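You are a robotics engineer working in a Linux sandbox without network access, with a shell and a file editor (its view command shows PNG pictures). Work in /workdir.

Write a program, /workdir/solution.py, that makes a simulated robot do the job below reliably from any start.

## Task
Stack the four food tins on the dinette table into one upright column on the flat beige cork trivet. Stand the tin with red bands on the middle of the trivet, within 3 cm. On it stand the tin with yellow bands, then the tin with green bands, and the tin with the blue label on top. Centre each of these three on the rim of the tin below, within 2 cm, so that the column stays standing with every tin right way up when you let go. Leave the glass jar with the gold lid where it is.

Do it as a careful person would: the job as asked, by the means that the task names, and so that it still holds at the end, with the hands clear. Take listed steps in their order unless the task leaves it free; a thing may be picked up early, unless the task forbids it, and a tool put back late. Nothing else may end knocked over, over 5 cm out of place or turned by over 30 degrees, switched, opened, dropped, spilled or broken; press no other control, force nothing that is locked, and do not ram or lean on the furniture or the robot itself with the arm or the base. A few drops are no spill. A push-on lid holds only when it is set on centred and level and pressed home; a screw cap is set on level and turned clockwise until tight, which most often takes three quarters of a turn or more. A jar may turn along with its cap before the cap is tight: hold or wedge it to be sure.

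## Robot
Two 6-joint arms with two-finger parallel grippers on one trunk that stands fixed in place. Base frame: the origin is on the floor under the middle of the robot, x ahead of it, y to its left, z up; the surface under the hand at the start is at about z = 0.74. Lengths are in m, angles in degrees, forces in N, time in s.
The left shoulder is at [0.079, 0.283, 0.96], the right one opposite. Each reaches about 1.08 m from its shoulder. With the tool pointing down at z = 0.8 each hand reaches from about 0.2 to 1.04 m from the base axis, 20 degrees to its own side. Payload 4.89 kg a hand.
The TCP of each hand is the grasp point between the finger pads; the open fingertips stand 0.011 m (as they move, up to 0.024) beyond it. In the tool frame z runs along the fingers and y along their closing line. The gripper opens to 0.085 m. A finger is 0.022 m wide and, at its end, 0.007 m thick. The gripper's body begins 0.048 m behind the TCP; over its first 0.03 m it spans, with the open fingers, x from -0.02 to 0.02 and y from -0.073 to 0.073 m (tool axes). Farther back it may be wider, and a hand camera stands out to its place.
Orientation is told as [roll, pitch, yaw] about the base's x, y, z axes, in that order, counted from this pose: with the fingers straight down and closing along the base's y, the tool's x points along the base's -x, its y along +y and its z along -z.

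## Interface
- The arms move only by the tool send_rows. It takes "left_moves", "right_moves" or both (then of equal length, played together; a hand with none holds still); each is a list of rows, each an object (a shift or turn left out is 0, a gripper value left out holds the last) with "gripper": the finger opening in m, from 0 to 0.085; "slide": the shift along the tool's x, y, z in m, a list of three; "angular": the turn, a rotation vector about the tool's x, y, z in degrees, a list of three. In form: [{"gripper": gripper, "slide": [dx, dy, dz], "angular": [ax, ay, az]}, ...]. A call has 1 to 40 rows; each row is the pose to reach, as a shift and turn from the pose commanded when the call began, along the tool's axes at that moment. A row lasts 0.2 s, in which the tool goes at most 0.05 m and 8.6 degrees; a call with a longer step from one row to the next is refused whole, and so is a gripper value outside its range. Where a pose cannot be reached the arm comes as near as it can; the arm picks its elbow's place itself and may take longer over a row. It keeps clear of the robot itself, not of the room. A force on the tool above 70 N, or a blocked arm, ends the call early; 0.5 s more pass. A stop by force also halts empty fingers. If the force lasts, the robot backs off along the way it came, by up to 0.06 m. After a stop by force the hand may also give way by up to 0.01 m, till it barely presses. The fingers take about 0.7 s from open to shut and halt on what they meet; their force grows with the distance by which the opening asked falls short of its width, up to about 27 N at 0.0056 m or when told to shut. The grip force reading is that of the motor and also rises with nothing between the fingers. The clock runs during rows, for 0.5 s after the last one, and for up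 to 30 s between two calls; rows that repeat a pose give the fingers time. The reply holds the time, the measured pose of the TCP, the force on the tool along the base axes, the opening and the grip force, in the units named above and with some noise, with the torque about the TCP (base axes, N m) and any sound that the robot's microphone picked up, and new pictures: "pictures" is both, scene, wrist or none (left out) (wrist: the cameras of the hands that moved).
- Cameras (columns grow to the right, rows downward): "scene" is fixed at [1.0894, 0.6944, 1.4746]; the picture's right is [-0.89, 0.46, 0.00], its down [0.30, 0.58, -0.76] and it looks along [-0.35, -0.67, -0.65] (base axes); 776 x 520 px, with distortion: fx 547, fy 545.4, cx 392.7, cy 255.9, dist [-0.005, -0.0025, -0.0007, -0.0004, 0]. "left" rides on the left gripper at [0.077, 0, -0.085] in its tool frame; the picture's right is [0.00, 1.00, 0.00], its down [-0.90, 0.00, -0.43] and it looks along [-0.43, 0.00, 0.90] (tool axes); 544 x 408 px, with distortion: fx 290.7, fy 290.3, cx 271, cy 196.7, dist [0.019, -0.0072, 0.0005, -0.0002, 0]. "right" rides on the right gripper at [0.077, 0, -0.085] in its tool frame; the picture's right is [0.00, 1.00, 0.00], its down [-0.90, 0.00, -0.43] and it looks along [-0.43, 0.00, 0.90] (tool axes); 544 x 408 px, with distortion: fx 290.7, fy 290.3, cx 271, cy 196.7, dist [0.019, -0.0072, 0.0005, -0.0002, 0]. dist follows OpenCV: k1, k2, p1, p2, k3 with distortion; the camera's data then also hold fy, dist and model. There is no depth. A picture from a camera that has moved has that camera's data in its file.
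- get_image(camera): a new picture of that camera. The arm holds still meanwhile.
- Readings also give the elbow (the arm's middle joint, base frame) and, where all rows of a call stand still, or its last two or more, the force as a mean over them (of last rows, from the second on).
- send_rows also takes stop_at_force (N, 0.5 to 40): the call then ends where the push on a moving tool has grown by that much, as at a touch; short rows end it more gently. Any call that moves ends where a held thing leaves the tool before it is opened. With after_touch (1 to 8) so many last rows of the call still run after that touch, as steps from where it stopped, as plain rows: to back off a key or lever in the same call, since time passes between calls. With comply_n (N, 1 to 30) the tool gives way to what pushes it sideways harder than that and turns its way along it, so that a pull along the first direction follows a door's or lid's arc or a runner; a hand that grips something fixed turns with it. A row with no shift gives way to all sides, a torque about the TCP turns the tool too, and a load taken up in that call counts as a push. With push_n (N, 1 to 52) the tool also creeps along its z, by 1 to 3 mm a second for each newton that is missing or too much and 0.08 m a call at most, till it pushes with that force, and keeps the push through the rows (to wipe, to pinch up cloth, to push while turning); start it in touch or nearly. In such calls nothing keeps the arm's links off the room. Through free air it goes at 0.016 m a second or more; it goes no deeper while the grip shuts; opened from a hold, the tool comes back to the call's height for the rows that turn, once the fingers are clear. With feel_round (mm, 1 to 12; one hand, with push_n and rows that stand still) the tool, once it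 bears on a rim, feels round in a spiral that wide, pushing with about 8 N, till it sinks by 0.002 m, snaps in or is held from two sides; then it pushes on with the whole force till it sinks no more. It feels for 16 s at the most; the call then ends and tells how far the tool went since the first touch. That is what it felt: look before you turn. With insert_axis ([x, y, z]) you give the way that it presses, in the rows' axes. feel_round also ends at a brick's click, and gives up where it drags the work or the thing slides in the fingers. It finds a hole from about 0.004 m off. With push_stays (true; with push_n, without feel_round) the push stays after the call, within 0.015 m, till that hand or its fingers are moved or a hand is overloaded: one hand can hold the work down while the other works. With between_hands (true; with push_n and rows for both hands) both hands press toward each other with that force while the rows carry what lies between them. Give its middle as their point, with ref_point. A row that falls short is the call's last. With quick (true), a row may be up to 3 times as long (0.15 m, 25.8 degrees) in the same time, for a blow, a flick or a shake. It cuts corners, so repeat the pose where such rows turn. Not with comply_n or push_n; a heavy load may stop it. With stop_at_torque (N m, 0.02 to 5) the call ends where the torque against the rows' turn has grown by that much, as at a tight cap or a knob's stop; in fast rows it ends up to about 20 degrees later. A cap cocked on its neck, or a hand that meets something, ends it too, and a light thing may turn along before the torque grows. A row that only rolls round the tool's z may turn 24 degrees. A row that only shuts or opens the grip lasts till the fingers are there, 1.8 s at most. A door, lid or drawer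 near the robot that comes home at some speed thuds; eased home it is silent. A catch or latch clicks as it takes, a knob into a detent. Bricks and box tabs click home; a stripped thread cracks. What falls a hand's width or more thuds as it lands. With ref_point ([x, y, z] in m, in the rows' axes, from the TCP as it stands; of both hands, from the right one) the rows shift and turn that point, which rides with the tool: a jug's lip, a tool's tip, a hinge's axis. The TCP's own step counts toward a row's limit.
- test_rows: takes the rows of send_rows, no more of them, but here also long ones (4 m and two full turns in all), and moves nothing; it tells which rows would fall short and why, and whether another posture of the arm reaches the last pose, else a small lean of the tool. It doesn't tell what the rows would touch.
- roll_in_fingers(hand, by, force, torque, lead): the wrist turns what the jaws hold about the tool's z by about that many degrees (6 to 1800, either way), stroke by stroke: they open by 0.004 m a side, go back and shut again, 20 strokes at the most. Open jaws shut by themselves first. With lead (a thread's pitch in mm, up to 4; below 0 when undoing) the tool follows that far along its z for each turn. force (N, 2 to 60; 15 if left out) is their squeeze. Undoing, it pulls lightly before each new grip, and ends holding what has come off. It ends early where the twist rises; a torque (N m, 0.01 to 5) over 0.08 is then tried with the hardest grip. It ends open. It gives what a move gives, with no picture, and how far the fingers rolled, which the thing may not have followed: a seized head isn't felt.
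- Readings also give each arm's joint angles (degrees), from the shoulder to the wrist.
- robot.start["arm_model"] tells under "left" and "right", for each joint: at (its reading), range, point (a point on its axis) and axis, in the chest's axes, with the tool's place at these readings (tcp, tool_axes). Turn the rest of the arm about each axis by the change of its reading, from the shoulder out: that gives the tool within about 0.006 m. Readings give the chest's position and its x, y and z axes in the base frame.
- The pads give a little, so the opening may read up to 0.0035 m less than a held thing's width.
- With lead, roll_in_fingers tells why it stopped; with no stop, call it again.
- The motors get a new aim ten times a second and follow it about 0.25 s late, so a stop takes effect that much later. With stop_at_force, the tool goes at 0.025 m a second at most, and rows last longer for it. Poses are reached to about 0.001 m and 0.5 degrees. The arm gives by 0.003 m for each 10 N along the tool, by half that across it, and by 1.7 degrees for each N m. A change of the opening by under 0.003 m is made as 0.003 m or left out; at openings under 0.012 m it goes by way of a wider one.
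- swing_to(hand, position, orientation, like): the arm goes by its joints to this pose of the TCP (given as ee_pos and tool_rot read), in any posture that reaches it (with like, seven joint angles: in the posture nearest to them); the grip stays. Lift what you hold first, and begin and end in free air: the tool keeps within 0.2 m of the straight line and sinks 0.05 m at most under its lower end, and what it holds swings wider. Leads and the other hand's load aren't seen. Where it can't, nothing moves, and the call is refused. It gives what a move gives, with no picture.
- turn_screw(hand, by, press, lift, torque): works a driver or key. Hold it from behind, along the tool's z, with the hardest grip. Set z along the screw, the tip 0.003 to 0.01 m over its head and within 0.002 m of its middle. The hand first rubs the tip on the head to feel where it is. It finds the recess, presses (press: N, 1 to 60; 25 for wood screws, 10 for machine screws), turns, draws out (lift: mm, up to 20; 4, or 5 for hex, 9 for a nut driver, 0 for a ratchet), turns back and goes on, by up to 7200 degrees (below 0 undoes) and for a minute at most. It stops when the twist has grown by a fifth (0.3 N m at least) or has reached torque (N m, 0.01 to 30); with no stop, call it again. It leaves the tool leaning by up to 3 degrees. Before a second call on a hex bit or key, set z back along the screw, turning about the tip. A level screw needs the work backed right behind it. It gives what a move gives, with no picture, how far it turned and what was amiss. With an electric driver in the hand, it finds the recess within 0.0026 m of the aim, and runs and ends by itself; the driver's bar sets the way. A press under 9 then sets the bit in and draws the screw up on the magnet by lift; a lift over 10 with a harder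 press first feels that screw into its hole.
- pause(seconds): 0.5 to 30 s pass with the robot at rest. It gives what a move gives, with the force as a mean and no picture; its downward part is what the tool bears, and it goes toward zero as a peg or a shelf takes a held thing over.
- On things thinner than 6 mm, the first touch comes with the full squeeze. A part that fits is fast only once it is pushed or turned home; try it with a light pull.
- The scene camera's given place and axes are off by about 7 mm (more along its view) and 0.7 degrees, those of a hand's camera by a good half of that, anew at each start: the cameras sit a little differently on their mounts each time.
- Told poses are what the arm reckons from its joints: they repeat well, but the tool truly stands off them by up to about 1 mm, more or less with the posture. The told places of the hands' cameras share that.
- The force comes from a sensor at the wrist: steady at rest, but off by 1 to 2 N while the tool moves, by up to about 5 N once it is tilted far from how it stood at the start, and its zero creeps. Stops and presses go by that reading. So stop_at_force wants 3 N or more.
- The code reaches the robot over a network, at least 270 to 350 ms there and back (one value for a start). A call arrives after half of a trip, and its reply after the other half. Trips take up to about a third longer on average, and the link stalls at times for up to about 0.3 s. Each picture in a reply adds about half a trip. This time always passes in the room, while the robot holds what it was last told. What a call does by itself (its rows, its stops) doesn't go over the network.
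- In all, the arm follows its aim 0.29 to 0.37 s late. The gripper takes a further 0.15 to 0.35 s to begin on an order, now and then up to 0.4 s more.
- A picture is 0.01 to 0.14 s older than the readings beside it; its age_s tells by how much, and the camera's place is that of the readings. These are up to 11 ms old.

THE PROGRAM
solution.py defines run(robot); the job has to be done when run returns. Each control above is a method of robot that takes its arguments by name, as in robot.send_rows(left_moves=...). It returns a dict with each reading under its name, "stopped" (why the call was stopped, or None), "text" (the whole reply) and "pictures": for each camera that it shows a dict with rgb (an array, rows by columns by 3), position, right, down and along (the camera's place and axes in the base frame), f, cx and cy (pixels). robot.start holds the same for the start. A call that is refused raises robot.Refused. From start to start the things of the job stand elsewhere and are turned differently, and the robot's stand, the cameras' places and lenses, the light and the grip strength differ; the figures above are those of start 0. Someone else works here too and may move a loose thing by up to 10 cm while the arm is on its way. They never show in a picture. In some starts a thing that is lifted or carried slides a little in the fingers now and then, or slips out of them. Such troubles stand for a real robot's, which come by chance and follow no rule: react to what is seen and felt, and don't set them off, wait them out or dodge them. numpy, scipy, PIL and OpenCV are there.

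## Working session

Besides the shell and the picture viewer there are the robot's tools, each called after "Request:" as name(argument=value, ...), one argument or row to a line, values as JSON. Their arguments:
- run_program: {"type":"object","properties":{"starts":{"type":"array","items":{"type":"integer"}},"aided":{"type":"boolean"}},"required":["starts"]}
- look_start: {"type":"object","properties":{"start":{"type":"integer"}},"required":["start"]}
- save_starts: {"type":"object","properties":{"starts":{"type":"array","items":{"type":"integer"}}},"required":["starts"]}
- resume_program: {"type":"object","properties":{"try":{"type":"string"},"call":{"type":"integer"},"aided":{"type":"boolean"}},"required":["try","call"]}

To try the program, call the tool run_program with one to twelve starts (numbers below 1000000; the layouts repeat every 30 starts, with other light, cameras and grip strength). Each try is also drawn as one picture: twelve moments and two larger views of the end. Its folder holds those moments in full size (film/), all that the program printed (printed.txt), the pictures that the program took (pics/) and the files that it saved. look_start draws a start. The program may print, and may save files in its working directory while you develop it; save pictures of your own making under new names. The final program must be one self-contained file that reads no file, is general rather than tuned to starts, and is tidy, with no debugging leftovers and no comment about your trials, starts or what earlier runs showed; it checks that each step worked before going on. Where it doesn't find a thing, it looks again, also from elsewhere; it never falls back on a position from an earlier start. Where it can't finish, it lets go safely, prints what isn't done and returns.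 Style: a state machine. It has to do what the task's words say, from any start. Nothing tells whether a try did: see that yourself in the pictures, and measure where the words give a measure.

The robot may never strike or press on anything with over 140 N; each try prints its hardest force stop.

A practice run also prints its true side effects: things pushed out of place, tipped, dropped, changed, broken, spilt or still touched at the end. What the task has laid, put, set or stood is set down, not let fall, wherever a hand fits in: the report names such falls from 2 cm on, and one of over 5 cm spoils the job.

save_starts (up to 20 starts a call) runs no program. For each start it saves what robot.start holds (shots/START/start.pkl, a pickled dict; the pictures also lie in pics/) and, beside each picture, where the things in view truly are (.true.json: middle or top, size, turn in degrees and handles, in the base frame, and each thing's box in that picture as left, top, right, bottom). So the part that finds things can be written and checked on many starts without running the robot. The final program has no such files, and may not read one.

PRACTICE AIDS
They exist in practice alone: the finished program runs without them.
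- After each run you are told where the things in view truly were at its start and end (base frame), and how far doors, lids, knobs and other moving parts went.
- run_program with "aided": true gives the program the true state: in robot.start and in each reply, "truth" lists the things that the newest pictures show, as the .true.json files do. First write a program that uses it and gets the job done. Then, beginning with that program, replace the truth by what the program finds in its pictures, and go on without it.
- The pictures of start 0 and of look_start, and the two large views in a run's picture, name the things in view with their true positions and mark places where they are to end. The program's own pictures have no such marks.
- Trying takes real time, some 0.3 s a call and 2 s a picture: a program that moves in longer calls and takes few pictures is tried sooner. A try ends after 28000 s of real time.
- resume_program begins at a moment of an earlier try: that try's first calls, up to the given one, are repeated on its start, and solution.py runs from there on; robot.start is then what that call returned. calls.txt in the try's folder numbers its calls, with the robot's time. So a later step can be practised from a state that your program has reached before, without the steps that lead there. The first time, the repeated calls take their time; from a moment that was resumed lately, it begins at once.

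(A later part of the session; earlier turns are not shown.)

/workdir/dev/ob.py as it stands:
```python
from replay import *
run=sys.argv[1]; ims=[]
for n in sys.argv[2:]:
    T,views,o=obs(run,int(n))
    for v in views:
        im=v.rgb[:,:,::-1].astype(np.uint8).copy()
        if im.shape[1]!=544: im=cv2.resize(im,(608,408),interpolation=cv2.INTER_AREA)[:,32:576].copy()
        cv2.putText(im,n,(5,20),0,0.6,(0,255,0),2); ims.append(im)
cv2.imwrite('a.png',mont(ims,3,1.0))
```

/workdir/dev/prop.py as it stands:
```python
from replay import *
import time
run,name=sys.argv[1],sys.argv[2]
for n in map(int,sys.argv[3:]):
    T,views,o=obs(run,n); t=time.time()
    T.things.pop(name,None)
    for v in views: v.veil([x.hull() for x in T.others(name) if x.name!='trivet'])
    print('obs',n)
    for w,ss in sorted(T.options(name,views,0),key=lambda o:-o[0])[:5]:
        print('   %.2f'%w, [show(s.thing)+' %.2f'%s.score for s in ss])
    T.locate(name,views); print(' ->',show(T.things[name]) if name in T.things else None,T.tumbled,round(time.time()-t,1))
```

Request:
run_program(
  starts=[103,104,105,106,107,108,109,110,111,112,113,114],
)

```text
start 103: the program ran to its end; ended at 774 s after 287 calls; force stops 0; side effects: none; picture: runs/015_start103/film.png
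truly, at the start (base frame, m): tomatoes tin middle [0.61, 0.033, 0.795], turned -27.0 degrees; cork trivet middle [0.723, -0.108, 0.746], turned -82.0 degrees; sweetcorn tin middle [0.882, -0.165, 0.795], turned 38.0 degrees; pears tin middle [0.639, 0.247, 0.795], turned -109.0 degrees; chowder tin middle [0.984, 0.069, 0.795], turned 127.0 degrees
truly, at the end (base frame, m): tomatoes tin middle [0.723, -0.105, 0.807], turned -34.0 degrees; cork trivet middle [0.723, -0.108, 0.746], turned -82.0 degrees; sweetcorn tin middle [0.722, -0.106, 0.917], turned 17.0 degrees; pears tin middle [0.721, -0.105, 1.027], turned -144.0 degrees; chowder tin middle [0.721, -0.105, 1.137], turned 164.0 degrees
lost 0.0321 stopped in row 6 (right hand): the held thing left the tool; the commanded pose is now the measured one
lost 0.0183 stopped in row 5 (right hand): the held thing left the tool; the commanded pose is now the measured one
lost 0.0171 stopped in row 8 (left hand): the held thing left the tool; the commanded pose is now the measured one
lost 0.0 stopped in row 16 (left hand): the held thing left the tool; the commanded pose is now the measured one
lost 0.0099 stopped in row 7 (left hand): the held thing left the tool; the commanded pose is now the measured one
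Done: the four tins stand in one column on the trivet. Off centre: red 1 mm, yellow 1 mm, green 2 mm, blue 1 mm.

start 104: the program ran to its end; ended at 220 s after 82 calls; force stops 0; side effects: none; picture: runs/015_start104/film.png
truly, at the start (base frame, m): tomatoes tin middle [0.62, 0.189, 0.795], turned 86.0 degrees; cork trivet middle [0.691, -0.038, 0.746], turned -13.0 degrees; sweetcorn tin middle [0.77, -0.151, 0.795], turned -40.0 degrees; pears tin middle [0.753, 0.223, 0.795], turned -64.0 degrees; chowder tin middle [1.057, -0.054, 0.795], turned 12.0 degrees; marmalade jar middle [0.873, 0.188, 0.79], turned -45.0 degrees
truly, at the end (base frame, m): tomatoes tin middle [0.685, -0.038, 0.807], turned 71.0 degrees; cork trivet middle [0.691, -0.038, 0.746], turned -13.0 degrees; sweetcorn tin middle [0.685, -0.038, 0.917], turned -75.0 degrees; pears tin middle [0.684, -0.038, 1.027], turned -85.0 degrees; chowder tin middle [0.685, -0.035, 1.137], turned 29.0 degrees
Done: the four tins stand in one column on the trivet. Off centre: red 6 mm, yellow 2 mm, green 0 mm, blue 0 mm.

start 105: the program ran to its end; ended at 166 s after 62 calls; force stops 0; side effects: none; picture: runs/015_start105/film.png
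truly, at the start (base frame, m): tomatoes tin middle [0.457, 0.062, 0.795], turned 95.0 degrees; cork trivet middle [0.67, -0.142, 0.746], turned 115.0 degrees; sweetcorn tin middle [0.793, -0.223, 0.795], turned -112.0 degrees; pears tin middle [0.669, 0.079, 0.795], turned -31.0 degrees; chowder tin middle [0.767, -0.037, 0.795], turned -58.0 degrees
truly, at the end (base frame, m): tomatoes tin middle [0.669, -0.144, 0.807], turned 68.0 degrees; cork trivet middle [0.67, -0.142, 0.746], turned 115.0 degrees; sweetcorn tin middle [0.67, -0.145, 0.917], turned -103.0 degrees; pears tin middle [0.67, -0.145, 1.027], turned 26.0 degrees; chowder tin middle [0.671, -0.145, 1.137], turned -41.0 degrees
Done: the four tins stand in one column on the trivet. Off centre: red 2 mm, yellow 1 mm, green 1 mm, blue 0 mm.

start 106: the program ran to its end; ended at 205 s after 71 calls; force stops 0; side effects: none; picture: runs/015_start106/film.png
truly, at the start (base frame, m): tomatoes tin middle [0.711, -0.111, 0.795], turned -44.0 degrees; cork trivet middle [0.953, 0.053, 0.746], turned 111.0 degrees; sweetcorn tin middle [0.969, -0.246, 0.795], turned -76.0 degrees; pears tin middle [0.799, 0.156, 0.795], turned -70.0 degrees; chowder tin middle [1.077, -0.126, 0.795], turned -159.0 degrees
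truly, at the end (base frame, m): tomatoes tin middle [0.95, 0.05, 0.807], turned -19.0 degrees; cork trivet middle [0.953, 0.053, 0.746], turned 111.0 degrees; sweetcorn tin middle [0.951, 0.05, 0.917], turned -59.0 degrees; pears tin middle [0.95, 0.049, 1.027], turned -74.0 degrees; chowder tin middle [0.952, 0.05, 1.137], turned -149.0 degrees
Done: the four tins stand in one column on the trivet. Off centre: red 1 mm, yellow 1 mm, green 0 mm, blue 0 mm.

start 107: the program ran to its end; ended at 172 s after 63 calls; force stops 0; side effects: none; picture: runs/015_start107/film.png
truly, at the start (base frame, m): tomatoes tin middle [0.614, -0.088, 0.795], turned -94.0 degrees; cork trivet middle [0.718, -0.018, 0.746], turned -45.0 degrees; sweetcorn tin middle [0.774, -0.15, 0.795], turned -144.0 degrees; pears tin middle [0.795, 0.062, 0.795], turned 123.0 degrees; chowder tin middle [0.931, -0.015, 0.795], turned -86.0 degrees; marmalade jar middle [0.844, 0.144, 0.79], turned -45.0 degrees
truly, at the end (base frame, m): tomatoes tin middle [0.715, -0.018, 0.807], turned -93.0 degrees; cork trivet middle [0.718, -0.018, 0.746], turned -45.0 degrees; sweetcorn tin middle [0.715, -0.019, 0.917], turned -156.0 degrees; pears tin middle [0.715, -0.02, 1.027], turned 123.0 degrees; chowder tin middle [0.717, -0.02, 1.137], turned -124.0 degrees
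Done: the four tins stand in one column on the trivet. Off centre: red 1 mm, yellow 1 mm, green 2 mm, blue 0 mm.

start 108: the program ran to its end; ended at 193 s after 67 calls; force stops 0; side effects: none; picture: runs/015_start108/film.png
truly, at the start (base frame, m): tomatoes tin middle [0.525, 0.062, 0.795], turned -110.0 degrees; cork trivet middle [0.764, -0.12, 0.746], turned -14.0 degrees; sweetcorn tin middle [0.949, -0.157, 0.795], turned -151.0 degrees; pears tin middle [0.744, 0.184, 0.795], turned 74.0 degrees; chowder tin middle [0.893, 0.094, 0.795], turned -152.0 degrees
truly, at the end (base frame, m): tomatoes tin middle [0.761, -0.117, 0.807], turned -110.0 degrees; cork trivet middle [0.764, -0.12, 0.746], turned -14.0 degrees; sweetcorn tin middle [0.761, -0.116, 0.917], turned -145.0 degrees; pears tin middle [0.761, -0.115, 1.027], turned 65.0 degrees; chowder tin middle [0.761, -0.118, 1.137], turned 147.0 degrees
Done: the four tins stand in one column on the trivet. Off centre: red 0 mm, yellow 1 mm, green 1 mm, blue 1 mm.

start 109: the program ran to its end; ended at 173 s after 66 calls; force stops 0; side effects: none; picture: runs/015_start109/film.png
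truly, at the start (base frame, m): tomatoes tin middle [0.551, 0.03, 0.795], turned -18.0 degrees; cork trivet middle [0.636, -0.081, 0.746], turned 81.0 degrees; sweetcorn tin middle [0.762, -0.175, 0.795], turned 67.0 degrees; pears tin middle [0.775, 0.175, 0.795], turned 137.0 degrees; chowder tin middle [1.045, -0.033, 0.795], turned 85.0 degrees
truly, at the end (base frame, m): tomatoes tin middle [0.632, -0.082, 0.807], turned -22.0 degrees; cork trivet middle [0.636, -0.081, 0.746], turned 81.0 degrees; sweetcorn tin middle [0.633, -0.082, 0.917], turned 102.0 degrees; pears tin middle [0.632, -0.082, 1.027], turned 117.0 degrees; chowder tin middle [0.634, -0.079, 1.137], turned 85.0 degrees
Done: the four tins stand in one column on the trivet. Off centre: red 0 mm, yellow 1 mm, green 1 mm, blue 0 mm.

start 110: the program ran to its end; ended at 177 s after 63 calls; force stops 0; side effects: none; picture: runs/015_start110/film.png
truly, at the start (base frame, m): tomatoes tin middle [0.506, -0.068, 0.795], turned 150.0 degrees; cork trivet middle [0.699, -0.136, 0.746], turned -131.0 degrees; sweetcorn tin middle [0.797, -0.275, 0.795], turned 51.0 degrees; pears tin middle [0.654, 0.053, 0.795], turned -97.0 degrees; chowder tin middle [0.927, -0.083, 0.795], turned 118.0 degrees; marmalade jar middle [0.883, 0.112, 0.79], turned -45.0 degrees
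truly, at the end (base frame, m): tomatoes tin middle [0.699, -0.134, 0.807], turned 156.0 degrees; cork trivet middle [0.699, -0.136, 0.746], turned -131.0 degrees; sweetcorn tin middle [0.699, -0.135, 0.917], turned 63.0 degrees; pears tin middle [0.7, -0.135, 1.027], turned -113.0 degrees; chowder tin middle [0.7, -0.137, 1.137], turned 108.0 degrees
Done: the four tins stand in one column on the trivet. Off centre: red 2 mm, yellow 1 mm, green 0 mm, blue 1 mm.

start 111: the program ran to its end; ended at 183 s after 67 calls; force stops 0; side effects: none; picture: runs/015_start111/film.png
truly, at the start (base frame, m): tomatoes tin middle [0.677, 0.133, 0.795], turned 102.0 degrees; cork trivet middle [0.765, -0.175, 0.746], turned -28.0 degrees; sweetcorn tin middle [0.871, -0.3, 0.795], turned 29.0 degrees; pears tin middle [0.87, 0.082, 0.795], turned -41.0 degrees; chowder tin middle [0.982, -0.005, 0.795], turned 67.0 degrees
truly, at the end (base frame, m): tomatoes tin middle [0.769, -0.18, 0.807], turned 85.0 degrees; cork trivet middle [0.765, -0.175, 0.746], turned -28.0 degrees; sweetcorn tin middle [0.77, -0.18, 0.917], turned 40.0 degrees; pears tin middle [0.772, -0.182, 1.027], turned -95.0 degrees; chowder tin middle [0.772, -0.183, 1.137], turned 16.0 degrees
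Done: the four tins stand in one column on the trivet. Off centre: red 7 mm, yellow 2 mm, green 1 mm, blue 1 mm.

start 112: the program ran to its end; ended at 178 s after 68 calls; force stops 0; side effects: none; picture: runs/015_start112/film.png
truly, at the start (base frame, m): tomatoes tin middle [0.522, -0.03, 0.795], turned -35.0 degrees; cork trivet middle [0.633, -0.141, 0.746], turned -131.0 degrees; sweetcorn tin middle [0.832, -0.338, 0.795], turned 53.0 degrees; pears tin middle [0.682, 0.08, 0.795], turned -83.0 degrees; chowder tin middle [0.95, -0.107, 0.795], turned 31.0 degrees
truly, at the end (base frame, m): tomatoes tin middle [0.635, -0.141, 0.807], turned -35.0 degrees; cork trivet middle [0.633, -0.141, 0.746], turned -131.0 degrees; sweetcorn tin middle [0.633, -0.14, 0.917], turned 72.0 degrees; pears tin middle [0.634, -0.141, 1.027], turned -99.0 degrees; chowder tin middle [0.635, -0.141, 1.137], turned 16.0 degrees
Done: the four tins stand in one column on the trivet. Off centre: red 1 mm, yellow 1 mm, green 1 mm, blue 0 mm.

start 113: the program ran to its end; ended at 185 s after 63 calls; force stops 0; side effects: none; picture: runs/015_start113/film.png
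truly, at the start (base frame, m): tomatoes tin middle [0.373, -0.017, 0.795], turned 33.0 degrees; cork trivet middle [0.617, -0.15, 0.746], turned 51.0 degrees; sweetcorn tin middle [0.714, -0.225, 0.795], turned 65.0 degrees; pears tin middle [0.548, 0.033, 0.795], turned -93.0 degrees; chowder tin middle [0.805, -0.094, 0.795], turned 111.0 degrees; marmalade jar middle [0.752, 0.052, 0.79], turned -45.0 degrees
truly, at the end (base frame, m): tomatoes tin middle [0.613, -0.15, 0.807], turned 41.0 degrees; cork trivet middle [0.617, -0.15, 0.746], turned 51.0 degrees; sweetcorn tin middle [0.614, -0.15, 0.917], turned 65.0 degrees; pears tin middle [0.614, -0.15, 1.027], turned -111.0 degrees; chowder tin middle [0.615, -0.151, 1.137], turned 91.0 degrees
Done: the four tins stand in one column on the trivet. Off centre: red 2 mm, yellow 0 mm, green 1 mm, blue 1 mm.

start 114: the program ran to its end; ended at 328 s after 119 calls; force stops 0; side effects: none; picture: runs/015_start114/film.png
truly, at the start (base frame, m): tomatoes tin middle [0.605, 0.144, 0.795], turned 147.0 degrees; cork trivet middle [0.673, -0.041, 0.746], turned 173.0 degrees; sweetcorn tin middle [0.971, -0.118, 0.795], turned -7.0 degrees; pears tin middle [0.843, 0.151, 0.795], turned 82.0 degrees; chowder tin middle [1.061, 0.142, 0.795], turned -50.0 degrees
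truly, at the end (base frame, m): tomatoes tin middle [0.674, -0.042, 0.807], turned 137.0 degrees; cork trivet middle [0.673, -0.041, 0.746], turned 173.0 degrees; sweetcorn tin middle [0.676, -0.041, 0.917], turned -4.0 degrees; pears tin middle [0.674, -0.041, 1.027], turned 0.0 degrees; chowder tin middle [0.675, -0.041, 1.137], turned -140.0 degrees
lost 0.0 stopped in row 7 (right hand): the held thing left the tool; the commanded pose is now the measured one
lost 0.0053 stopped in row 16 (left hand): the held thing left the tool; the commanded pose is now the measured one
Done: the four tins stand in one column on the trivet. Off centre: red 0 mm, yellow 1 mm, green 0 mm, blue 0 mm.
```

```bash
cd /workdir/runs; grep -v '^\[\(approach\|lift\|carry\)' 015_start103/dbg.txt | sed 's/ja=[^ ]* //; s/stopped in row.*//' | cut -c1-190 | awk '!/^   held/ || 1' | head -190
```

```text
  obs1 re=608,34,795~6/6 ye=883,-163,795~8/8 gr=637,247,795~6/6 bl=983,71,795~16/16 tr=720,-105,746~6/6 
[begin 14.7s] 
[choose 0.0s] red left [-35.  20.   0.] -> trivet
  obs2 re=581,-44,795~5/5 ye=883,-163,795~8/12 gr=637,247,795~6/19 bl=983,71,795~16/19 tr=720,-105,746~6/9 
[choose 0.0s] red left [-36.  20.   0.] -> trivet
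  obs3 re=581,-44,795~4/4 ye=883,-163,795~8/12 gr=637,247,795~6/19 bl=983,71,795~16/19 tr=720,-105,746~6/10 
[choose 0.0s] red left [-35.  20.   0.] -> trivet
grasp red left [-35.  20.   0.] 0.89 [ 0.0003 -0.0001 -0.0001] False
   held 0.83 [10.5  0.  28.2] 0.3 w 0.0729 t 46.4
[recover 0.0s] 
  obs4 re=582,-44,795~4/4 ye=883,-163,795~8/12 gr=637,247,795~7/19 bl=983,71,795~16/19 tr=720,-105,746~7/10 {'red': 0.3}
[choose 0.1s] red left [-35.  20.   0.] -> trivet
  obs5 re=582,-44,795~4/4 ye=883,-163,795~8/12 gr=637,247,795~7/19 bl=983,71,795~16/19 tr=720,-105,746~7/10 {'red': 0.8}
[choose 0.1s] red left [-35.  20.   0.] -> trivet
grasp red left [-35.  20.   0.] 0.89 [-0.0001  0.0001  0.    ] False
   held 0.87 [-0.1  0.  -0.5] 0.3 w 0.0729 t 77.8
   held 0.88 [0.9 0.  0. ] -0.2 w 0.072 t 81.7
  obs6 tr=720,-106,746~5/5 {'red': 2.0}
   held 0.87 [0.9 0.  0.1] -0.1 w 0.0717 t 86.6
lower red dz 0.0009 gap 0.0008 off 0.0006 tilt 0.1 True
  obs7 re=721,-105,807~4/4 ye=883,-163,795~8/9 gr=637,247,795~7/18 bl=983,71,795~16/19 tr=720,-106,746~5/6 {'red': 2.0}
[choose 0.0s] yellow right [17. 20.  0.] -> red
  obs8 re=721,-105,807~4/15 ye=881,-166,795~4/4 gr=637,247,795~7/8 bl=983,71,795~16/16 tr=720,-106,746~5/21 {'red': 2.0}
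[choose 0.1s] yellow right [17. 20.  0.] -> red
grasp yellow right [17. 20.  0.] 0.77 [-0.0006 -0.0002  0.0002] False
   held 0.85 [ 0.6 -0.  -1.6] 0.2 w 0.0741 t 114.8
lost 0.0321 
[recover 0.0s] 
  obs9 re=721,-105,807~7/15 ye=878,-132,795~5/5 gr=637,247,795~7/8 bl=981,69,795~8/8 tr=720,-106,746~7/21 {'red': 2.0, 'yellow': 0.2}
[choose 0.1s] yellow right [37. 20.  0.] -> red
  obs10 re=721,-105,807~7/15 ye=878,-133,795~4/4 gr=637,247,795~7/8 bl=981,69,795~8/13 tr=720,-106,746~7/21 {'red': 2.0, 'yellow': 0.6}
[choose 0.1s] yellow right [37. 20.  0.] -> red
grasp yellow right [37. 20.  0.] 0.79 [-0.0008 -0.0009  0.0003] False
   held 0.85 [ 0.9  0.  -1.9] 0.2 w 0.0729 t 148.0
lost 0.0183 
[recover 0.0s] 
  obs11 re=721,-105,807~7/15 ye=871,-129,796~4/4 gr=637,247,795~7/8 bl=982,70,795~7/7 tr=720,-106,746~7/21 {'red': 2.0, 'yellow': 0.2}
[choose 0.0s] yellow right [38. 19.  1.] -> red
  obs12 re=723,-107,807~6/6 ye=870,-130,796~4/4 gr=637,247,795~7/8 bl=982,70,795~7/12 tr=720,-106,746~7/21 {'red': 2.0, 'yellow': 0.5}
[choose 0.0s] yellow right [38. 19.  1.] -> red
grasp yellow right [38. 19.  1.] 0.76 [-0.0015 -0.0007  0.0005] False
   held 0.75 [11.6  0.  30.7] -1.2 w 0.0708 t 181.9
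[recover 0.0s] 
  obs13 re=723,-107,807~6/6 ye=872,-128,795~4/4 gr=637,247,795~7/8 bl=982,70,795~7/11 tr=720,-106,746~7/21 {'red': 2.0, 'yellow': 0.2}
[choose 0.0s] yellow right [38. 20.  0.] -> red
  obs14 re=723,-107,807~6/6 ye=872,-129,795~4/4 gr=637,247,795~7/8 bl=982,70,795~7/12 tr=720,-106,746~7/21 {'red': 2.0, 'yellow': 0.6}
[choose 0.0s] yellow right [38. 20.  0.] -> red
grasp yellow right [38. 20.  0.] 0.80 [-0.0006 -0.0007  0.0002] False
   held 0.81 [ 0.7  0.  -1.7] 0.2 w 0.0708 t 213.3
   held 0.74 [2.2 0.  1.4] -0.3 w 0.0705 t 217.5
  obs15 re=721,-106,807~4/4 tr=721,-107,746~5/5 {'red': 2.0, 'yellow': 2.0}
   held 0.76 [2.3 0.  1.4] -0.3 w 0.0705 t 222.3
lower yellow dz 0.0035 gap 0.0034 off 0.0003 tilt 0.1 True
  obs16 re=721,-106,807~4/5 ye=720,-106,917~4/4 gr=637,247,795~7/8 bl=982,70,795~7/13 tr=721,-107,746~5/6 {'red': 2.0, 'yellow': 2.0}
[choose 0.0s] green right [49. 20.  0.] -> yellow
  obs17 re=721,-106,807~4/28 ye=720,-106,917~4/27 gr=639,247,795~4/4 bl=982,70,795~7/17 tr=721,-107,746~5/35 {'red': 2.0, 'yellow': 2.0}
[choose 0.0s] green right [49. 20.  0.] -> yellow
grasp green right [49. 20.  0.] 0.76 [-0.0008  0.      0.0003] False
   held 0.82 [ 1.   0.  -1.8] 0.3 w 0.0735 t 244.2
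   held 0.84 [ 1.   0.  -1.8] 0.1 w 0.0735 t 249.5
  obs18 re=721,-106,807~4/6 ye=720,-106,917~4/4 tr=721,-107,746~5/8 {'red': 2.0, 'yellow': 2.0}
   held 0.85 [ 1.1  0.  -1.8] 0.0 w 0.0735 t 255.2
lower green dz -0.0003 gap -0.0003 off 0.0006 tilt 0.0 True
  obs19 re=721,-106,807~4/6 ye=720,-106,917~4/5 gr=719,-107,1027~4/4 bl=982,70,795~7/17 tr=721,-107,746~5/7 {'red': 2.0, 'yellow': 2.0}
[choose 0.0s] blue left [-66.  38.   0.] -> green
  obs20 re=721,-106,807~4/12 ye=720,-106,917~4/13 gr=719,-107,1027~4/15 bl=982,69,795~5/5 tr=721,-107,746~5/13 {'red': 2.0, 'yellow': 2.0}
[choose 0.1s] blue left [-66.  38.   0.] -> green
grasp blue left [-66.  38.   0.] 0.85 [-0.0006  0.0003  0.0005] False
   held 0.87 [-0.1  0.  -1.5] -0.8 w 0.0735 t 283.0
lost 0.0171 
[recover 0.0s] 
  obs21 re=721,-106,807~7/12 ye=720,-106,917~7/13 gr=719,-107,1027~7/15 bl=1039,-22,776[ 0.96 -0.28  0.  ]~10/10 tr=721,-107,746~7/13 {'red': 2.0, 'yellow': 2.0, 'blue': 0.0}
[choose 3.2s] green left [-39.  20.   0.] -> gr=650,80,795~0
  obs22 re=721,-106,807~7/12 ye=719,-105,917~5/5 gr=718,-107,1027~4/4 bl=1038,-20,776[ 0.95 -0.32  0.  ]~8/8 tr=721,-107,746~7/13 {'red': 2.0, 'yellow': 2.0, 'blue': 0.1}
[choose 3.4s] green left [-39.  20.   0.] -> gr=650,80,795~0
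grasp green left [-39.  20.   0.] 0.80 [ 0.      0.0003 -0.    ] False
   held 0.78 [-0.2  0.  -0.1] 0.6 w 0.0735 t 322.3
   held 0.78 [0.5 0.  1.4] 0.2 w 0.0732 t 327.1
   held 0.77 [0.4 0.  2.1] 0.4 w 0.0732 t 331.2
lower green dz 0.0021 gap 0.0021 off 0.0005 tilt 0.0 True
  obs23 re=721,-106,807~7/12 ye=719,-105,917~5/12 gr=651,80,795~4/4 bl=1038,-20,776[ 0.95 -0.32  0.  ]~8/18 tr=721,-107,746~7/12 {'red': 2.0, 'yellow': 2.0, 'blue': 0.1}
[choose 2.8s] yellow left [-39.  20.   0.] -> ye=650,220,795~0
  obs24 re=721,-105,807~5/5 ye=720,-106,917~4/4 gr=651,80,795~4/14 bl=1038,-20,776[ 0.95 -0.32  0.  ]~8/9 tr=720,-106,746~7/7 {'red': 2.0, 'yellow': 2.0, 'blue': 0.1}
[choose 2.8s] yellow left [-39.  20.   0.] -> ye=650,220,795~0
grasp yellow left [-39.  20.   0.] 0.85 [ 0.0001  0.0003 -0.    ] False
   held 0.83 [-0.   0.  -0.3] 0.5 w 0.0729 t 358.2
   held 0.82 [-0.1  0.  -0.4] 0.4 w 0.0729 t 363.4
   held 0.83 [-0.   0.  -0.1] 0.6 w 0.0729 t 367.7
lower yellow dz 0.0000 gap -0.0002 off 0.0009 tilt 0.3 True
  obs25 re=721,-105,807~5/11 ye=651,220,795~4/4 gr=651,80,795~4/7 bl=1038,-20,776[ 0.95 -0.32  0.  ]~8/18 tr=720,-106,746~7/13 {'red': 2.0, 'yellow': 2.0, 'blue': 0.1}
[choose 0.6s] blue right [162. -34.  -9.] -> bl=870,-80,776[-0.71  0.71  0.  ]~0
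  obs26 re=721,-105,807~5/15 ye=651,220,795~4/8 gr=651,80,795~4/10 bl=1042,-22,776[ 0.95 -0.32  0.  ]~3/3 tr=720,-106,746~7/35 {'red': 2.0, 'yellow': 2.0, 'blue': 2.0}
[choose 0.6s] blue right [162. -34. -18.] -> bl=870,-80,776[-0.71  0.71  0.  ]~0
  obs27 re=721,-105,807~5/15 ye=651,220,795~4/8 gr=651,80,795~4/10 bl=1042,-22,776[ 0.95 -0.32  0.  ]~3/3 tr=720,-106,746~7/35 {'red': 2.0, 'yellow': 2.0, 'blue': 2.0}
[choose 0.6s] blue right [161. -34. -18.] -> bl=870,-80,776[-0.71  0.71  0.  ]~0
grasp blue right [161. -34. -18.] 0.80 [-0.001   0.0002 -0.0008] False
   held 0.87 [ 1.2 -0.  -2.1] -0.6 w 0.0705 t 403.2
   held 0.86 [-0.4 -0.   1.3] -9.1 w 0.0705 t 412.8
   held 0.89 [ 0.2  0.  -1.2] -1.1 w 0.0705 t 418.6
   held 0.88 [-0.1  0.  -0.2] -3.0 w 0.0705 t 422.5
lower blue dz 0.0031 gap 0.0030 off 0.0002 tilt 0.4 True
  obs28 re=721,-105,807~5/15 ye=651,220,795~4/8 gr=651,80,795~4/10 bl=892,-58,776[0.71 0.7  0.  ]~4/4 tr=720,-106,746~7/35 {'red': 2.0, 'yellow': 2.0, 'blue': 2.0}
[choose 0.4s] blue right [45.  0. -0.] -> bl=892,-58,776[-0. -1.  0.]~0
  obs29 re=721,-105,807~5/15 ye=651,220,795~4/8 gr=651,80,795~4/10 bl=891,-58,776[0.7  0.72 0.  ]~3/3 tr=720,-106,746~7/35 {'red': 2.0, 'yellow': 2.0, 'blue': 2.0}
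[choose 0.5s] blue right [46.  0.  0.] -> bl=891,-58,776[-0.71  0.71  0.  ]~0
grasp blue right [46.  0.  0.] 0.61 [-0.0009 -0.0014  0.    ] False
   held 0.78 [ 2.8  0.  -3.1] 0.4 w 0.0741 t 448.7
   held 0.73 [ 2.9  0.  -3.1] 0.2 w 0.0741 t 454.0
   held 0.70 [ 2.6  0.  -2.6] 0.8 w 0.0741 t 458.4
lower blue dz 0.0002 gap 0.0000 off 0.0004 tilt 0.2 True
  obs30 re=721,-105,807~5/15 ye=651,220,795~4/8 gr=651,80,795~4/10 bl=892,-59,776[-0.7   0.71  0.  ]~3/3 tr=720,-106,746~7/35 {'red': 2.0, 'yellow': 2.0, 'blue': 2.0}
[choose 0.6s] blue right [135. -34.  -0.] -> bl=892,-59,795~0
  obs31 re=721,-105,807~5/16 ye=651,220,795~4/8 gr=651,80,795~4/10 bl=894,-61,776[-0.7   0.72  0.  ]~3/3 tr=720,-106,746~7/inf {'red': 2.0, 'yellow': 2.0, 'blue': 2.0}
[choose 0.6s] blue right [134. -34.  -0.] -> bl=894,-61,795~0
grasp blue right [134. -34.  -0.] 0.74 [-0.0012 -0.0017 -0.0008] False
   held 0.89 [ 1.4  0.  -2.1] 0.5 w 0.0735 t 480.8
   held 0.88 [ 1.5  0.  -2.5] -0.2 w 0.0735 t 486.3
   held 0.86 [ 1.4  0.  -2.4] 0.1 w 0.0735 t 490.5
lower blue dz 0.0014 gap 0.0013 off 0.0002 tilt 0.2 True
  obs32 re=721,-105,807~5/15 ye=651,220,795~4/8 gr=651,80,795~4/10 bl=894,-61,795~3/9 tr=720,-106,746~7/35 {'red': 2.0, 'yellow': 2.0, 'blue': 2.0}
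[choose 0.1s] yellow right [47. 10.  0.] -> red
  obs33 re=721,-105,807~5/22 ye=651,219,795~4/4 gr=651,80,795~4/5 bl=894,-61,795~3/22 tr=720,-106,746~7/35 {'red': 2.0, 'yellow': 2.0, 'blue': 2.0}
[choose 0.1s] yellow right [47. 10.  0.] -> red
grasp yellow right [47. 10.  0.] 0.65 [-0.0011 -0.0005  0.0002] False
   held 0.65 [ 1.9 -0.  -3.9] -0.3 w 0.0732 t 514.0
   held 0.70 [ 1.5  0.  -1. ] 0.5 w 0.0729 t 519.2
  obs34 re=721,-106,807~4/4 tr=721,-107,746~5/5 {'red': 2.0, 'yellow': 2.0, 'blue': 2.0}
   held 0.73 [ 1.6  0.  -1.2] 0.4 w 0.0729 t 524.6
lower yellow dz 0.0004 gap 0.0002 off 0.0008 tilt 0.3 True
  obs35 re=721,-106,807~4/5 ye=721,-106,917~4/4 gr=651,80,795~4/6 bl=894,-61,795~3/16 tr=721,-107,746~5/6 {'red': 2.0, 'yellow': 2.0, 'blue': 2.0}
[choose 0.1s] green right [40. 10.  0.] -> yellow
  obs36 re=721,-106,807~4/28 ye=721,-106,917~4/27 gr=651,80,795~4/4 bl=894,-61,795~3/16 tr=721,-107,746~5/35 {'red': 2.0, 'yellow': 2.0, 'blue': 2.0}
[choose 0.1s] green right [40. 10.  0.] -> yellow
grasp green right [40. 10.  0.] 0.74 [-0.0006 -0.0011  0.0001] False
   held 0.78 [ 1.6  0.  -4.4] -0.8 w 0.0732 t 546.5
   held 0.79 [ 1.8  0.  -4.6] -0.8 w 0.0732 t 551.5
  obs37 re=721,-106,807~4/17 ye=720,-106,917~4/4 tr=721,-107,746~5/6 {'red': 2.0, 'yellow': 2.0, 'blue': 2.0}
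   held 0.82 [ 1.8  0.  -4.6] -0.7 w 0.0732 t 557.3
lower green dz -0.0003 gap -0.0004 off 0.0007 tilt 0.1 True
  obs38 re=721,-106,807~4/17 ye=720,-106,917~4/5 gr=719,-105,1027~4/4 bl=894,-61,795~3/16 tr=721,-107,746~5/7 {'red': 2.0, 'yellow': 2.0, 'blue': 2.0}
[choose 0.1s] blue left [-48.  20.   0.] -> green
  obs39 re=721,-106,807~4/12 ye=720,-106,917~4/13 gr=719,-105,1027~4/15 bl=892,-60,795~4/4 tr=721,-107,746~5/13 {'red': 2.0, 'yellow': 2.0, 'blue': 2.0}
[choose 0.0s] blue left [-48.  20.   0.] -> green
grasp blue left [-48.  20.   0.] 0.85 [-0.0004 -0.0005  0.0001] False
   held 0.84 [ 0.1  0.  -0.3] 0.1 w 0.0741 t 585.0
lost 0.0 
[recover 0.0s] 
  obs40 re=721,-106,807~7/7 ye=721,-105,917~7/7 gr=719,-105,1027~7/7 bl=664,199,776[0.46 0.89 0.  ]~18/18 tr=721,-107,746~7/10 {'red': 2.0, 'yellow': 2.0, 'blue': 0.0}
[choose 0.8s] blue left [ 63. -52.   0.] -> bl=664,199,795~0
  obs41 re=721,-106,807~7/12 ye=721,-105,917~7/13 gr=719,-105,1027~7/15 bl=673,202,776[0.47 0.88 0.  ]~4/4 tr=721,-107,746~7/13 {'red': 2.0, 'yellow': 2.0, 'blue': 1.3}
[choose 0.7s] blue left [ 62. -52.   0.] -> bl=670,100,795~0
grasp blue left [ 62. -52.   0.] 0.76 [-0.0003  0.0003 -0.0004] False
   held 0.85 [ 0.9  0.  -3.3] -1.7 w 0.0741 t 623.9
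   held 0.89 [ 1.  -0.  -2.8] -1.4 w 0.0741 t 630.2
   held 0.88 [ 0.9 -0.  -3.5] -1.8 w 0.0741 t 634.5
lower blue dz -0.0002 gap -0.0003 off 0.0004 tilt 0.2 True
  obs42 re=721,-106,807~7/12 ye=721,-105,917~7/13 gr=719,-105,1027~7/15 bl=670,100,795~3/5 tr=721,-107,746~7/13 {'red': 2.0, 'yellow': 2.0, 'blue': 2.0}
[choose 0.1s] blue left [-28.  38.   0.] -> green
grasp blue left [-28.  38.   0.] 0.89 [ 0.0008 -0.0003 -0.0006] False
   held 0.89 [-0.   0.  -1.7] -0.9 w 0.0741 t 650.6
lost 0.0099 
[recover 0.0s] 
  obs43 re=721,-106,807~7/7 ye=721,-105,917~7/8 gr=719,-105,1027~7/11 bl=751,54,776[ 0.96 -0.28  0.  ]~8/8 tr=721,-107,746~7/11 {'red': 2.0, 'yellow': 2.0, 'blue': 0.0}
[choose 0.8s] blue left [-16.   0.   9.] -> bl=690,80,776[-0.71 -0.71  0.  ]~0
  obs44 re=721,-106,807~7/12 ye=721,-105,917~7/13 gr=719,-105,1027~7/15 bl=752,53,776[ 0.96 -0.27  0.  ]~3/3 tr=721,-107,746~7/13 {'red': 2.0, 'yellow': 2.0, 'blue': 1.7}
[choose 1.0s] blue left [-16.   0.   9.] -> bl=670,160,776[-0.71 -0.71  0.  ]~0
grasp blue left [-16.   0.   9.] 0.75 [-0.0016 -0.0004 -0.0001] False
   held 0.79 [ 2.2  0.  -1.4] 0.7 w 0.0729 t 688.2
   held 0.67 [ 2.5  0.  -2.5] -0.0 w 0.0729 t 694.3
   held 0.71 [ 2.4  0.  -1.4] 1.1 w 0.0729 t 698.4
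lower blue dz 0.0016 gap 0.0014 off 0.0006 tilt 0.3 True
  obs45 re=721,-106,807~7/12 ye=721,-105,917~7/13 gr=719,-105,1027~7/15 bl=667,166,776[-0.72 -0.7   0.  ]~3/3 tr=721,-107,746~7/13 {'red': 2.0, 'yellow': 2.0, 'blue': 2.0}
[choose 0.8s] blue left [-136.  -52.    0.] -> bl=650,80,795~0
  obs46 re=721,-106,807~7/12 ye=721,-105,917~7/13 gr=719,-105,1027~7/15 bl=669,167,776[-0.71 -0.7   0.  ]~4/4 tr=721,-107,746~7/13 {'red': 2.0, 'yellow': 2.0, 'blue': 2.0}
[choose 0.8s] blue left [-135.  -52.    0.] -> bl=669,167,795~0
grasp blue left [-135.  -52.    0.] 0.87 [-0.0002  0.0004 -0.0003] False
   held 0.91 [ 0.5 -0.  -2.6] -1.5 w 0.0741 t 721.7
   held 0.78 [-1.2 -0.   0.1] -4.9 w 0.0741 t 726.9
   held 0.78 [ 0.1  0.  -1.5] -1.1 w 0.0741 t 729.8
   held 0.76 [ 0.   0.  -1.3] -0.7 w 0.0741 t 734.0
lower blue dz 0.0007 gap 0.0007 off 0.0007 tilt 0.1 True
  obs47 re=721,-106,807~7/12 ye=721,-105,917~7/13 gr=719,-105,1027~7/15 bl=668,167,795~3/5 tr=721,-107,746~7/13 {'red': 2.0, 'yellow': 2.0, 'blue': 2.0}
[choose 0.0s] blue left [-118.   30.    0.] -> green
grasp blue left [-118.   30.    0.] 0.76 [-0.0003 -0.0002  0.0002] False
   held 0.77 [ 0.6  0.  -3.3] -1.8 w 0.0741 t 749.5
   held 0.81 [3.7 0.  5.1] -0.9 w 0.0735 t 755.4
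  obs48 re=721,-106,807~7/12 ye=721,-105,917~7/13 gr=718,-104,1027~5/5 tr=721,-107,746~7/13 {'red': 2.0, 'yellow': 2.0, 'blue': 2.0}
   held 0.80 [ 0.6  0.  -0.6] 0.1 w 0.0735 t 760.9
lower blue dz -0.0000 gap -0.0002 off 0.0002 tilt 0.2 True
  obs49 re=721,-106,807~7/12 ye=721,-105,917~7/13 gr=719,-104,1027~5/5 bl=718,-104,1137~4/4 tr=721,-107,746~7/13 {'red': 2.0, 'yellow': 2.0, 'blue': 2.0}
```

View /workdir/runs/015_start103/film.png

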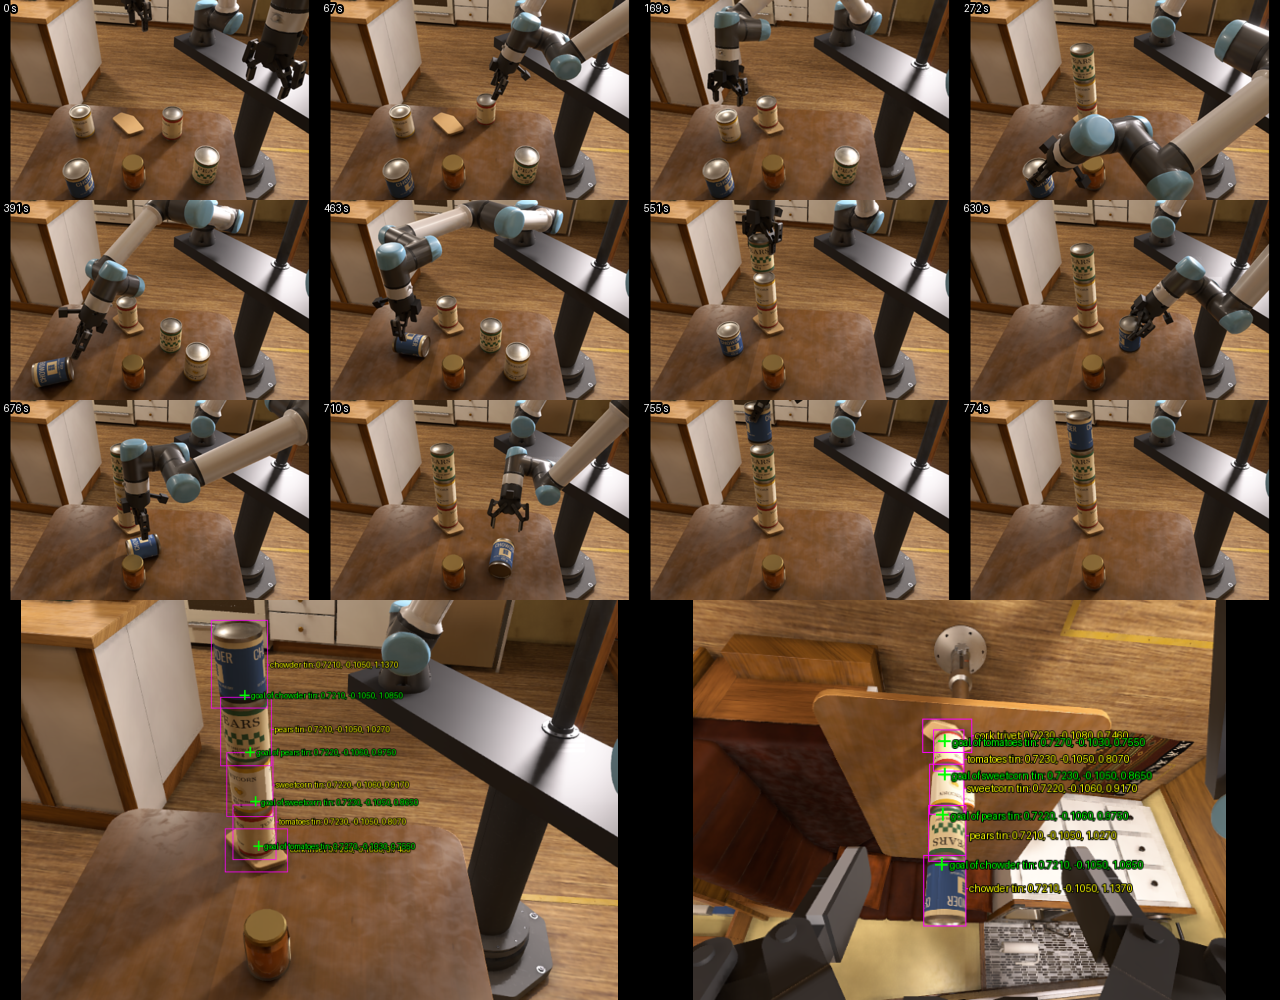

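```bash
cd /workdir/dev; python3 prop.py 015_start103 yellow 11 9; python3 ob.py 015_start103 11; cd ../runs; for r in 015_start104 015_start114; do echo == $r; grep -v '^\[\(approach\|lift\|carry\)' $r/dbg.txt | sed 's/ja=[^ ]* //; s/stopped in row.*//' | grep -v '^   held\|^lower\|^grasp' | cut -c1-170 | head -42; done
```

```text
obs 11
   0.57 ['ye=876,-129,796~24 0.77', 'ye=868,-120,797~18 0.57', 'ye=871,-129,796~4 0.64']
   0.56 ['ye=876,-131,795~25 0.71', 'ye=872,-126,795~18 0.57', 'ye=873,-129,795~4 0.57']
   0.55 ['ye=875,-131,795~25 0.70', 'ye=872,-126,795~18 0.57', 'ye=873,-129,795~4 0.57']
   0.55 ['ye=875,-130,795~24 0.70', 'ye=872,-125,795~18 0.57', 'ye=873,-129,795~4 0.57']
   0.39 ['ye=876,-127,795[ 0.  0. -1.]~24 0.63', 'ye=868,-120,795[ 0.  0. -1.]~18 0.47', 'ye=870,-129,795[ 0.  0. -1.]~5 0.51']
 -> ye=871,-129,796~4 {'red': np.float64(2.0), 'yellow': np.float64(0.2)} 18.6
obs 9
   0.58 ['ye=882,-135,795~25 0.72', 'ye=878,-129,795~18 0.59', 'ye=878,-132,795~5 0.57']
   0.58 ['ye=882,-135,795~25 0.72', 'ye=878,-129,795~18 0.59', 'ye=878,-132,795~5 0.57']
   0.58 ['ye=882,-135,795~25 0.73', 'ye=878,-129,795~18 0.59', 'ye=878,-132,795~5 0.57']
   0.57 ['ye=882,-133,796~25 0.76', 'ye=874,-123,797~18 0.58', 'ye=876,-133,796~5 0.64']
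   0.39 ['ye=882,-131,795[ 0.  0. -1.]~24 0.63', 'ye=875,-124,795[ 0.  0. -1.]~18 0.48', 'ye=875,-133,795[ 0.  0. -1.]~5 0.51']
 -> ye=878,-132,795~5 {'red': np.float64(2.0), 'yellow': np.float64(0.2)} 17.5
== 015_start104
  obs1 re=618,189,795~6/6 ye=768,-149,795~7/7 gr=750,222,795~6/6 bl=1049,-53,795~12/12 tr=684,-36,746~6/6 
[begin 19.3s] 
[choose 0.1s] red left [-22.  20.   0.] -> trivet
  obs2 re=546,173,795~4/4 ye=768,-149,795~7/11 gr=750,222,795~6/9 bl=1049,-53,795~12/18 tr=684,-36,746~6/11 
[choose 0.0s] red left [-23.  20.   0.] -> trivet
  obs3 re=546,172,795~4/4 ye=768,-149,795~7/11 gr=750,222,795~6/14 bl=1049,-53,795~12/18 tr=684,-36,746~6/11 
[choose 0.1s] red left [-22.  20.   0.] -> trivet
  obs4 tr=684,-36,746~6/12 
  obs5 re=684,-36,807~4/4 ye=768,-149,795~7/9 gr=750,222,795~6/29 bl=1049,-53,795~12/17 tr=686,-34,746~6/6 
[choose 0.1s] yellow right [66. 20.  0.] -> red
  obs6 re=684,-36,807~4/8 ye=769,-152,795~4/4 gr=750,222,795~6/9 bl=1049,-53,795~12/18 tr=686,-34,746~6/8 
[choose 0.0s] yellow right [66. 20.  0.] -> red
  obs7 re=684,-39,807~4/4 tr=686,-34,746~6/31 
  obs8 re=684,-39,807~4/5 ye=683,-39,917~4/4 gr=750,222,795~6/9 bl=1049,-53,795~12/18 tr=686,-34,746~6/7 
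[choose 0.0s] green left [-16.  20.   0.] -> yellow
  obs9 re=684,-39,807~4/13 ye=683,-39,917~4/13 gr=751,223,795~4/4 bl=1049,-53,795~12/17 tr=686,-34,746~6/13 
[choose 0.0s] green left [-16.  20.   0.] -> yellow
  obs10 re=684,-39,807~4/13 ye=683,-37,917~4/4 tr=686,-34,746~6/13 
  obs11 re=684,-39,807~4/13 ye=683,-37,917~4/14 gr=683,-37,1027~4/4 bl=1050,-56,795~10/10 tr=686,-34,746~6/13 
[choose 0.0s] blue right [20. 50.  0.] -> green
  obs12 re=684,-39,807~4/15 ye=683,-37,917~4/16 gr=683,-37,1027~4/19 bl=1054,-55,795~7/7 tr=686,-34,746~6/inf 
[choose 0.1s] blue right [20. 50.  0.] -> green
[recover 0.0s] 
  obs13 re=684,-39,807~7/15 ye=683,-37,917~7/16 gr=683,-37,1027~7/19 bl=1058,-55,795~6/6 tr=686,-34,746~7/inf {'blue': 1.7}
[choose 0.0s] blue right [20. 50.  0.] -> green
  obs14 re=684,-39,807~7/15 ye=683,-37,917~7/16 gr=683,-37,1027~7/19 bl=1058,-55,795~6/7 tr=686,-34,746~7/inf {'blue': 2.0}
[choose 0.1s] blue right [20. 50.  0.] -> green
  obs15 re=684,-39,807~7/15 ye=683,-37,917~7/16 gr=683,-37,1027~7/19 tr=686,-34,746~7/33 {'blue': 2.0}
  obs16 re=684,-39,807~7/15 ye=683,-37,917~7/16 gr=683,-37,1027~7/7 bl=683,-37,1137~3/7 tr=686,-34,746~7/32 {'blue': 2.0}
[choose 0.0s] blue right [20. 50.  0.] -> green
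[finish 0.3s] 
  obs17 re=684,-39,807~7/13 ye=683,-37,917~7/14 gr=683,-37,1027~7/17 bl=683,-37,1137~3/26 tr=686,-34,746~7/13 {'blue': 2.0}
[choose 0.0s] blue right [20. 50.  0.] -> green
Done: the four tins stand in one column on the trivet. Off centre: red 6 mm, yellow 2 mm, green 0 mm, blue 0 mm.
[finish 0.0s] 
== 015_start114
  obs1 re=603,144,795~6/6 ye=972,-116,795~9/9 gr=841,150,795~8/8 bl=1056,140,795~12/12 tr=673,-41,746~5/5 
[begin 16.2s] 
[choose 0.0s] red left [-27.  20.   0.] -> trivet
  obs2 re=604,145,795~4/4 ye=972,-116,795~9/15 gr=841,150,795~8/15 bl=1056,140,795~12/22 tr=673,-41,746~5/8 
[choose 0.1s] red left [-27.  20.   0.] -> trivet
  obs3 tr=673,-41,746~5/5 
  obs4 re=673,-42,807~4/4 ye=972,-116,795~9/15 gr=841,150,795~8/18 bl=1056,140,795~12/22 tr=673,-41,746~5/6 
[choose 0.1s] yellow right [18. 20.  0.] -> red
  obs5 re=673,-42,807~4/13 ye=969,-117,795~4/4 gr=841,150,795~8/12 bl=1056,140,795~12/16 tr=673,-41,746~5/16 
[choose 0.0s] yellow right [19. 20.  0.] -> red
[recover 0.0s] 
  obs6 re=673,-42,807~7/13 ye=971,-117,795~4/4 gr=841,150,795~8/12 bl=1056,140,795~12/12 tr=673,-41,746~7/16 {'yellow': 0.3}
[choose 0.1s] yellow right [19. 20.  0.] -> red
  obs7 re=673,-42,807~7/13 ye=970,-117,795~4/4 gr=841,150,795~8/12 bl=1056,140,795~12/16 tr=673,-41,746~7/16 {'yellow': 0.6}
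[choose 0.1s] yellow right [19. 20.  0.] -> red
lost 0.0 
[recover 0.0s] 
  obs8 re=673,-42,807~7/13 ye=902,-100,795~5/5 gr=842,153,795~7/7 bl=1060,145,795~10/10 tr=673,-41,746~7/16 {'yellow': 0.2}
[choose 0.0s] yellow right [21. 20.  0.] -> red
  obs9 re=673,-42,807~7/13 ye=900,-101,795~4/4 gr=842,153,795~7/12 bl=1060,145,795~10/17 tr=673,-41,746~7/16 {'yellow': 0.6}
[choose 0.0s] yellow right [21. 20.  0.] -> red
  obs10 re=673,-41,807~4/4 tr=673,-41,746~7/16 {'yellow': 2.0}
  obs11 re=673,-41,807~4/5 ye=674,-40,917~4/4 gr=842,153,795~7/12 bl=1060,145,795~10/14 tr=673,-41,746~7/16 {'yellow': 2.0}
[choose 0.0s] green left [44. 20.  0.] -> yellow
  obs12 re=673,-41,807~4/13 ye=674,-40,917~4/13 gr=842,150,795~4/4 bl=1060,145,795~10/16 tr=673,-41,746~7/14 {'yellow': 2.0}
[choose 0.0s] green left [44. 20.  0.] -> yellow
  obs13 re=673,-41,807~4/7 ye=673,-40,917~4/4 tr=673,-41,746~7/14 {'yellow': 2.0}
  obs14 re=673,-41,807~4/6 ye=673,-40,917~4/5 gr=673,-40,1027~4/4 bl=1060,145,795~10/10 tr=673,-41,746~7/14 {'yellow': 2.0}
[choose 0.0s] blue left [12. 44.  0.] -> green
  obs15 re=673,-41,807~4/13 ye=673,-40,917~4/15 gr=673,-40,1027~4/16 bl=1059,141,795~6/6 tr=673,-41,746~7/14 {'yellow': 2.0}
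[choose 0.0s] blue left [12. 44.  0.] -> green
lost 0.0053 
[recover 0.0s] 
  obs16 re=673,-41,807~7/13 ye=673,-40,917~7/15 gr=673,-40,1027~7/16 bl=950,-115,776[-0.15 -0.99  0.  ]~14/14 tr=673,-41,746~7/14 {'yellow': 2.0, 'blue': 0.0}
[choose 1.4s] blue right [-98. -52.  -0.] -> bl=950,-80,795~0
  obs17 re=673,-41,807~7/14 ye=673,-40,917~7/16 gr=673,-40,1027~7/19 bl=948,-117,776[-0.12 -0.99  0.  ]~4/4 tr=673,-41,746~7/16 {'yellow': 2.0, 'blue': 1.4}
[choose 1.4s] blue right [-97. -52.  -0.] -> bl=950,-80,795~0
  obs18 re=673,-41,807~7/14 ye=673,-40,917~7/16 gr=673,-40,1027~7/19 bl=951,-80,795~4/4 tr=673,-41,746~7/16 {'yellow': 2.0, 'blue': 2.0}
[choose 0.0s] blue right [29. 20.  0.] -> green
  obs19 re=673,-41,807~7/14 ye=673,-40,917~7/16 gr=673,-40,1027~7/19 bl=951,-80,795~4/4 tr=673,-41,746~7/16 {'yellow': 2.0, 'blue': 2.0}
[choose 0.0s] blue right [29. 20.  0.] -> green
  obs20 re=673,-41,807~7/14 ye=673,-40,917~7/16 gr=674,-41,1027~4/4 tr=673,-41,746~7/16 {'yellow': 2.0, 'blue': 2.0}
```

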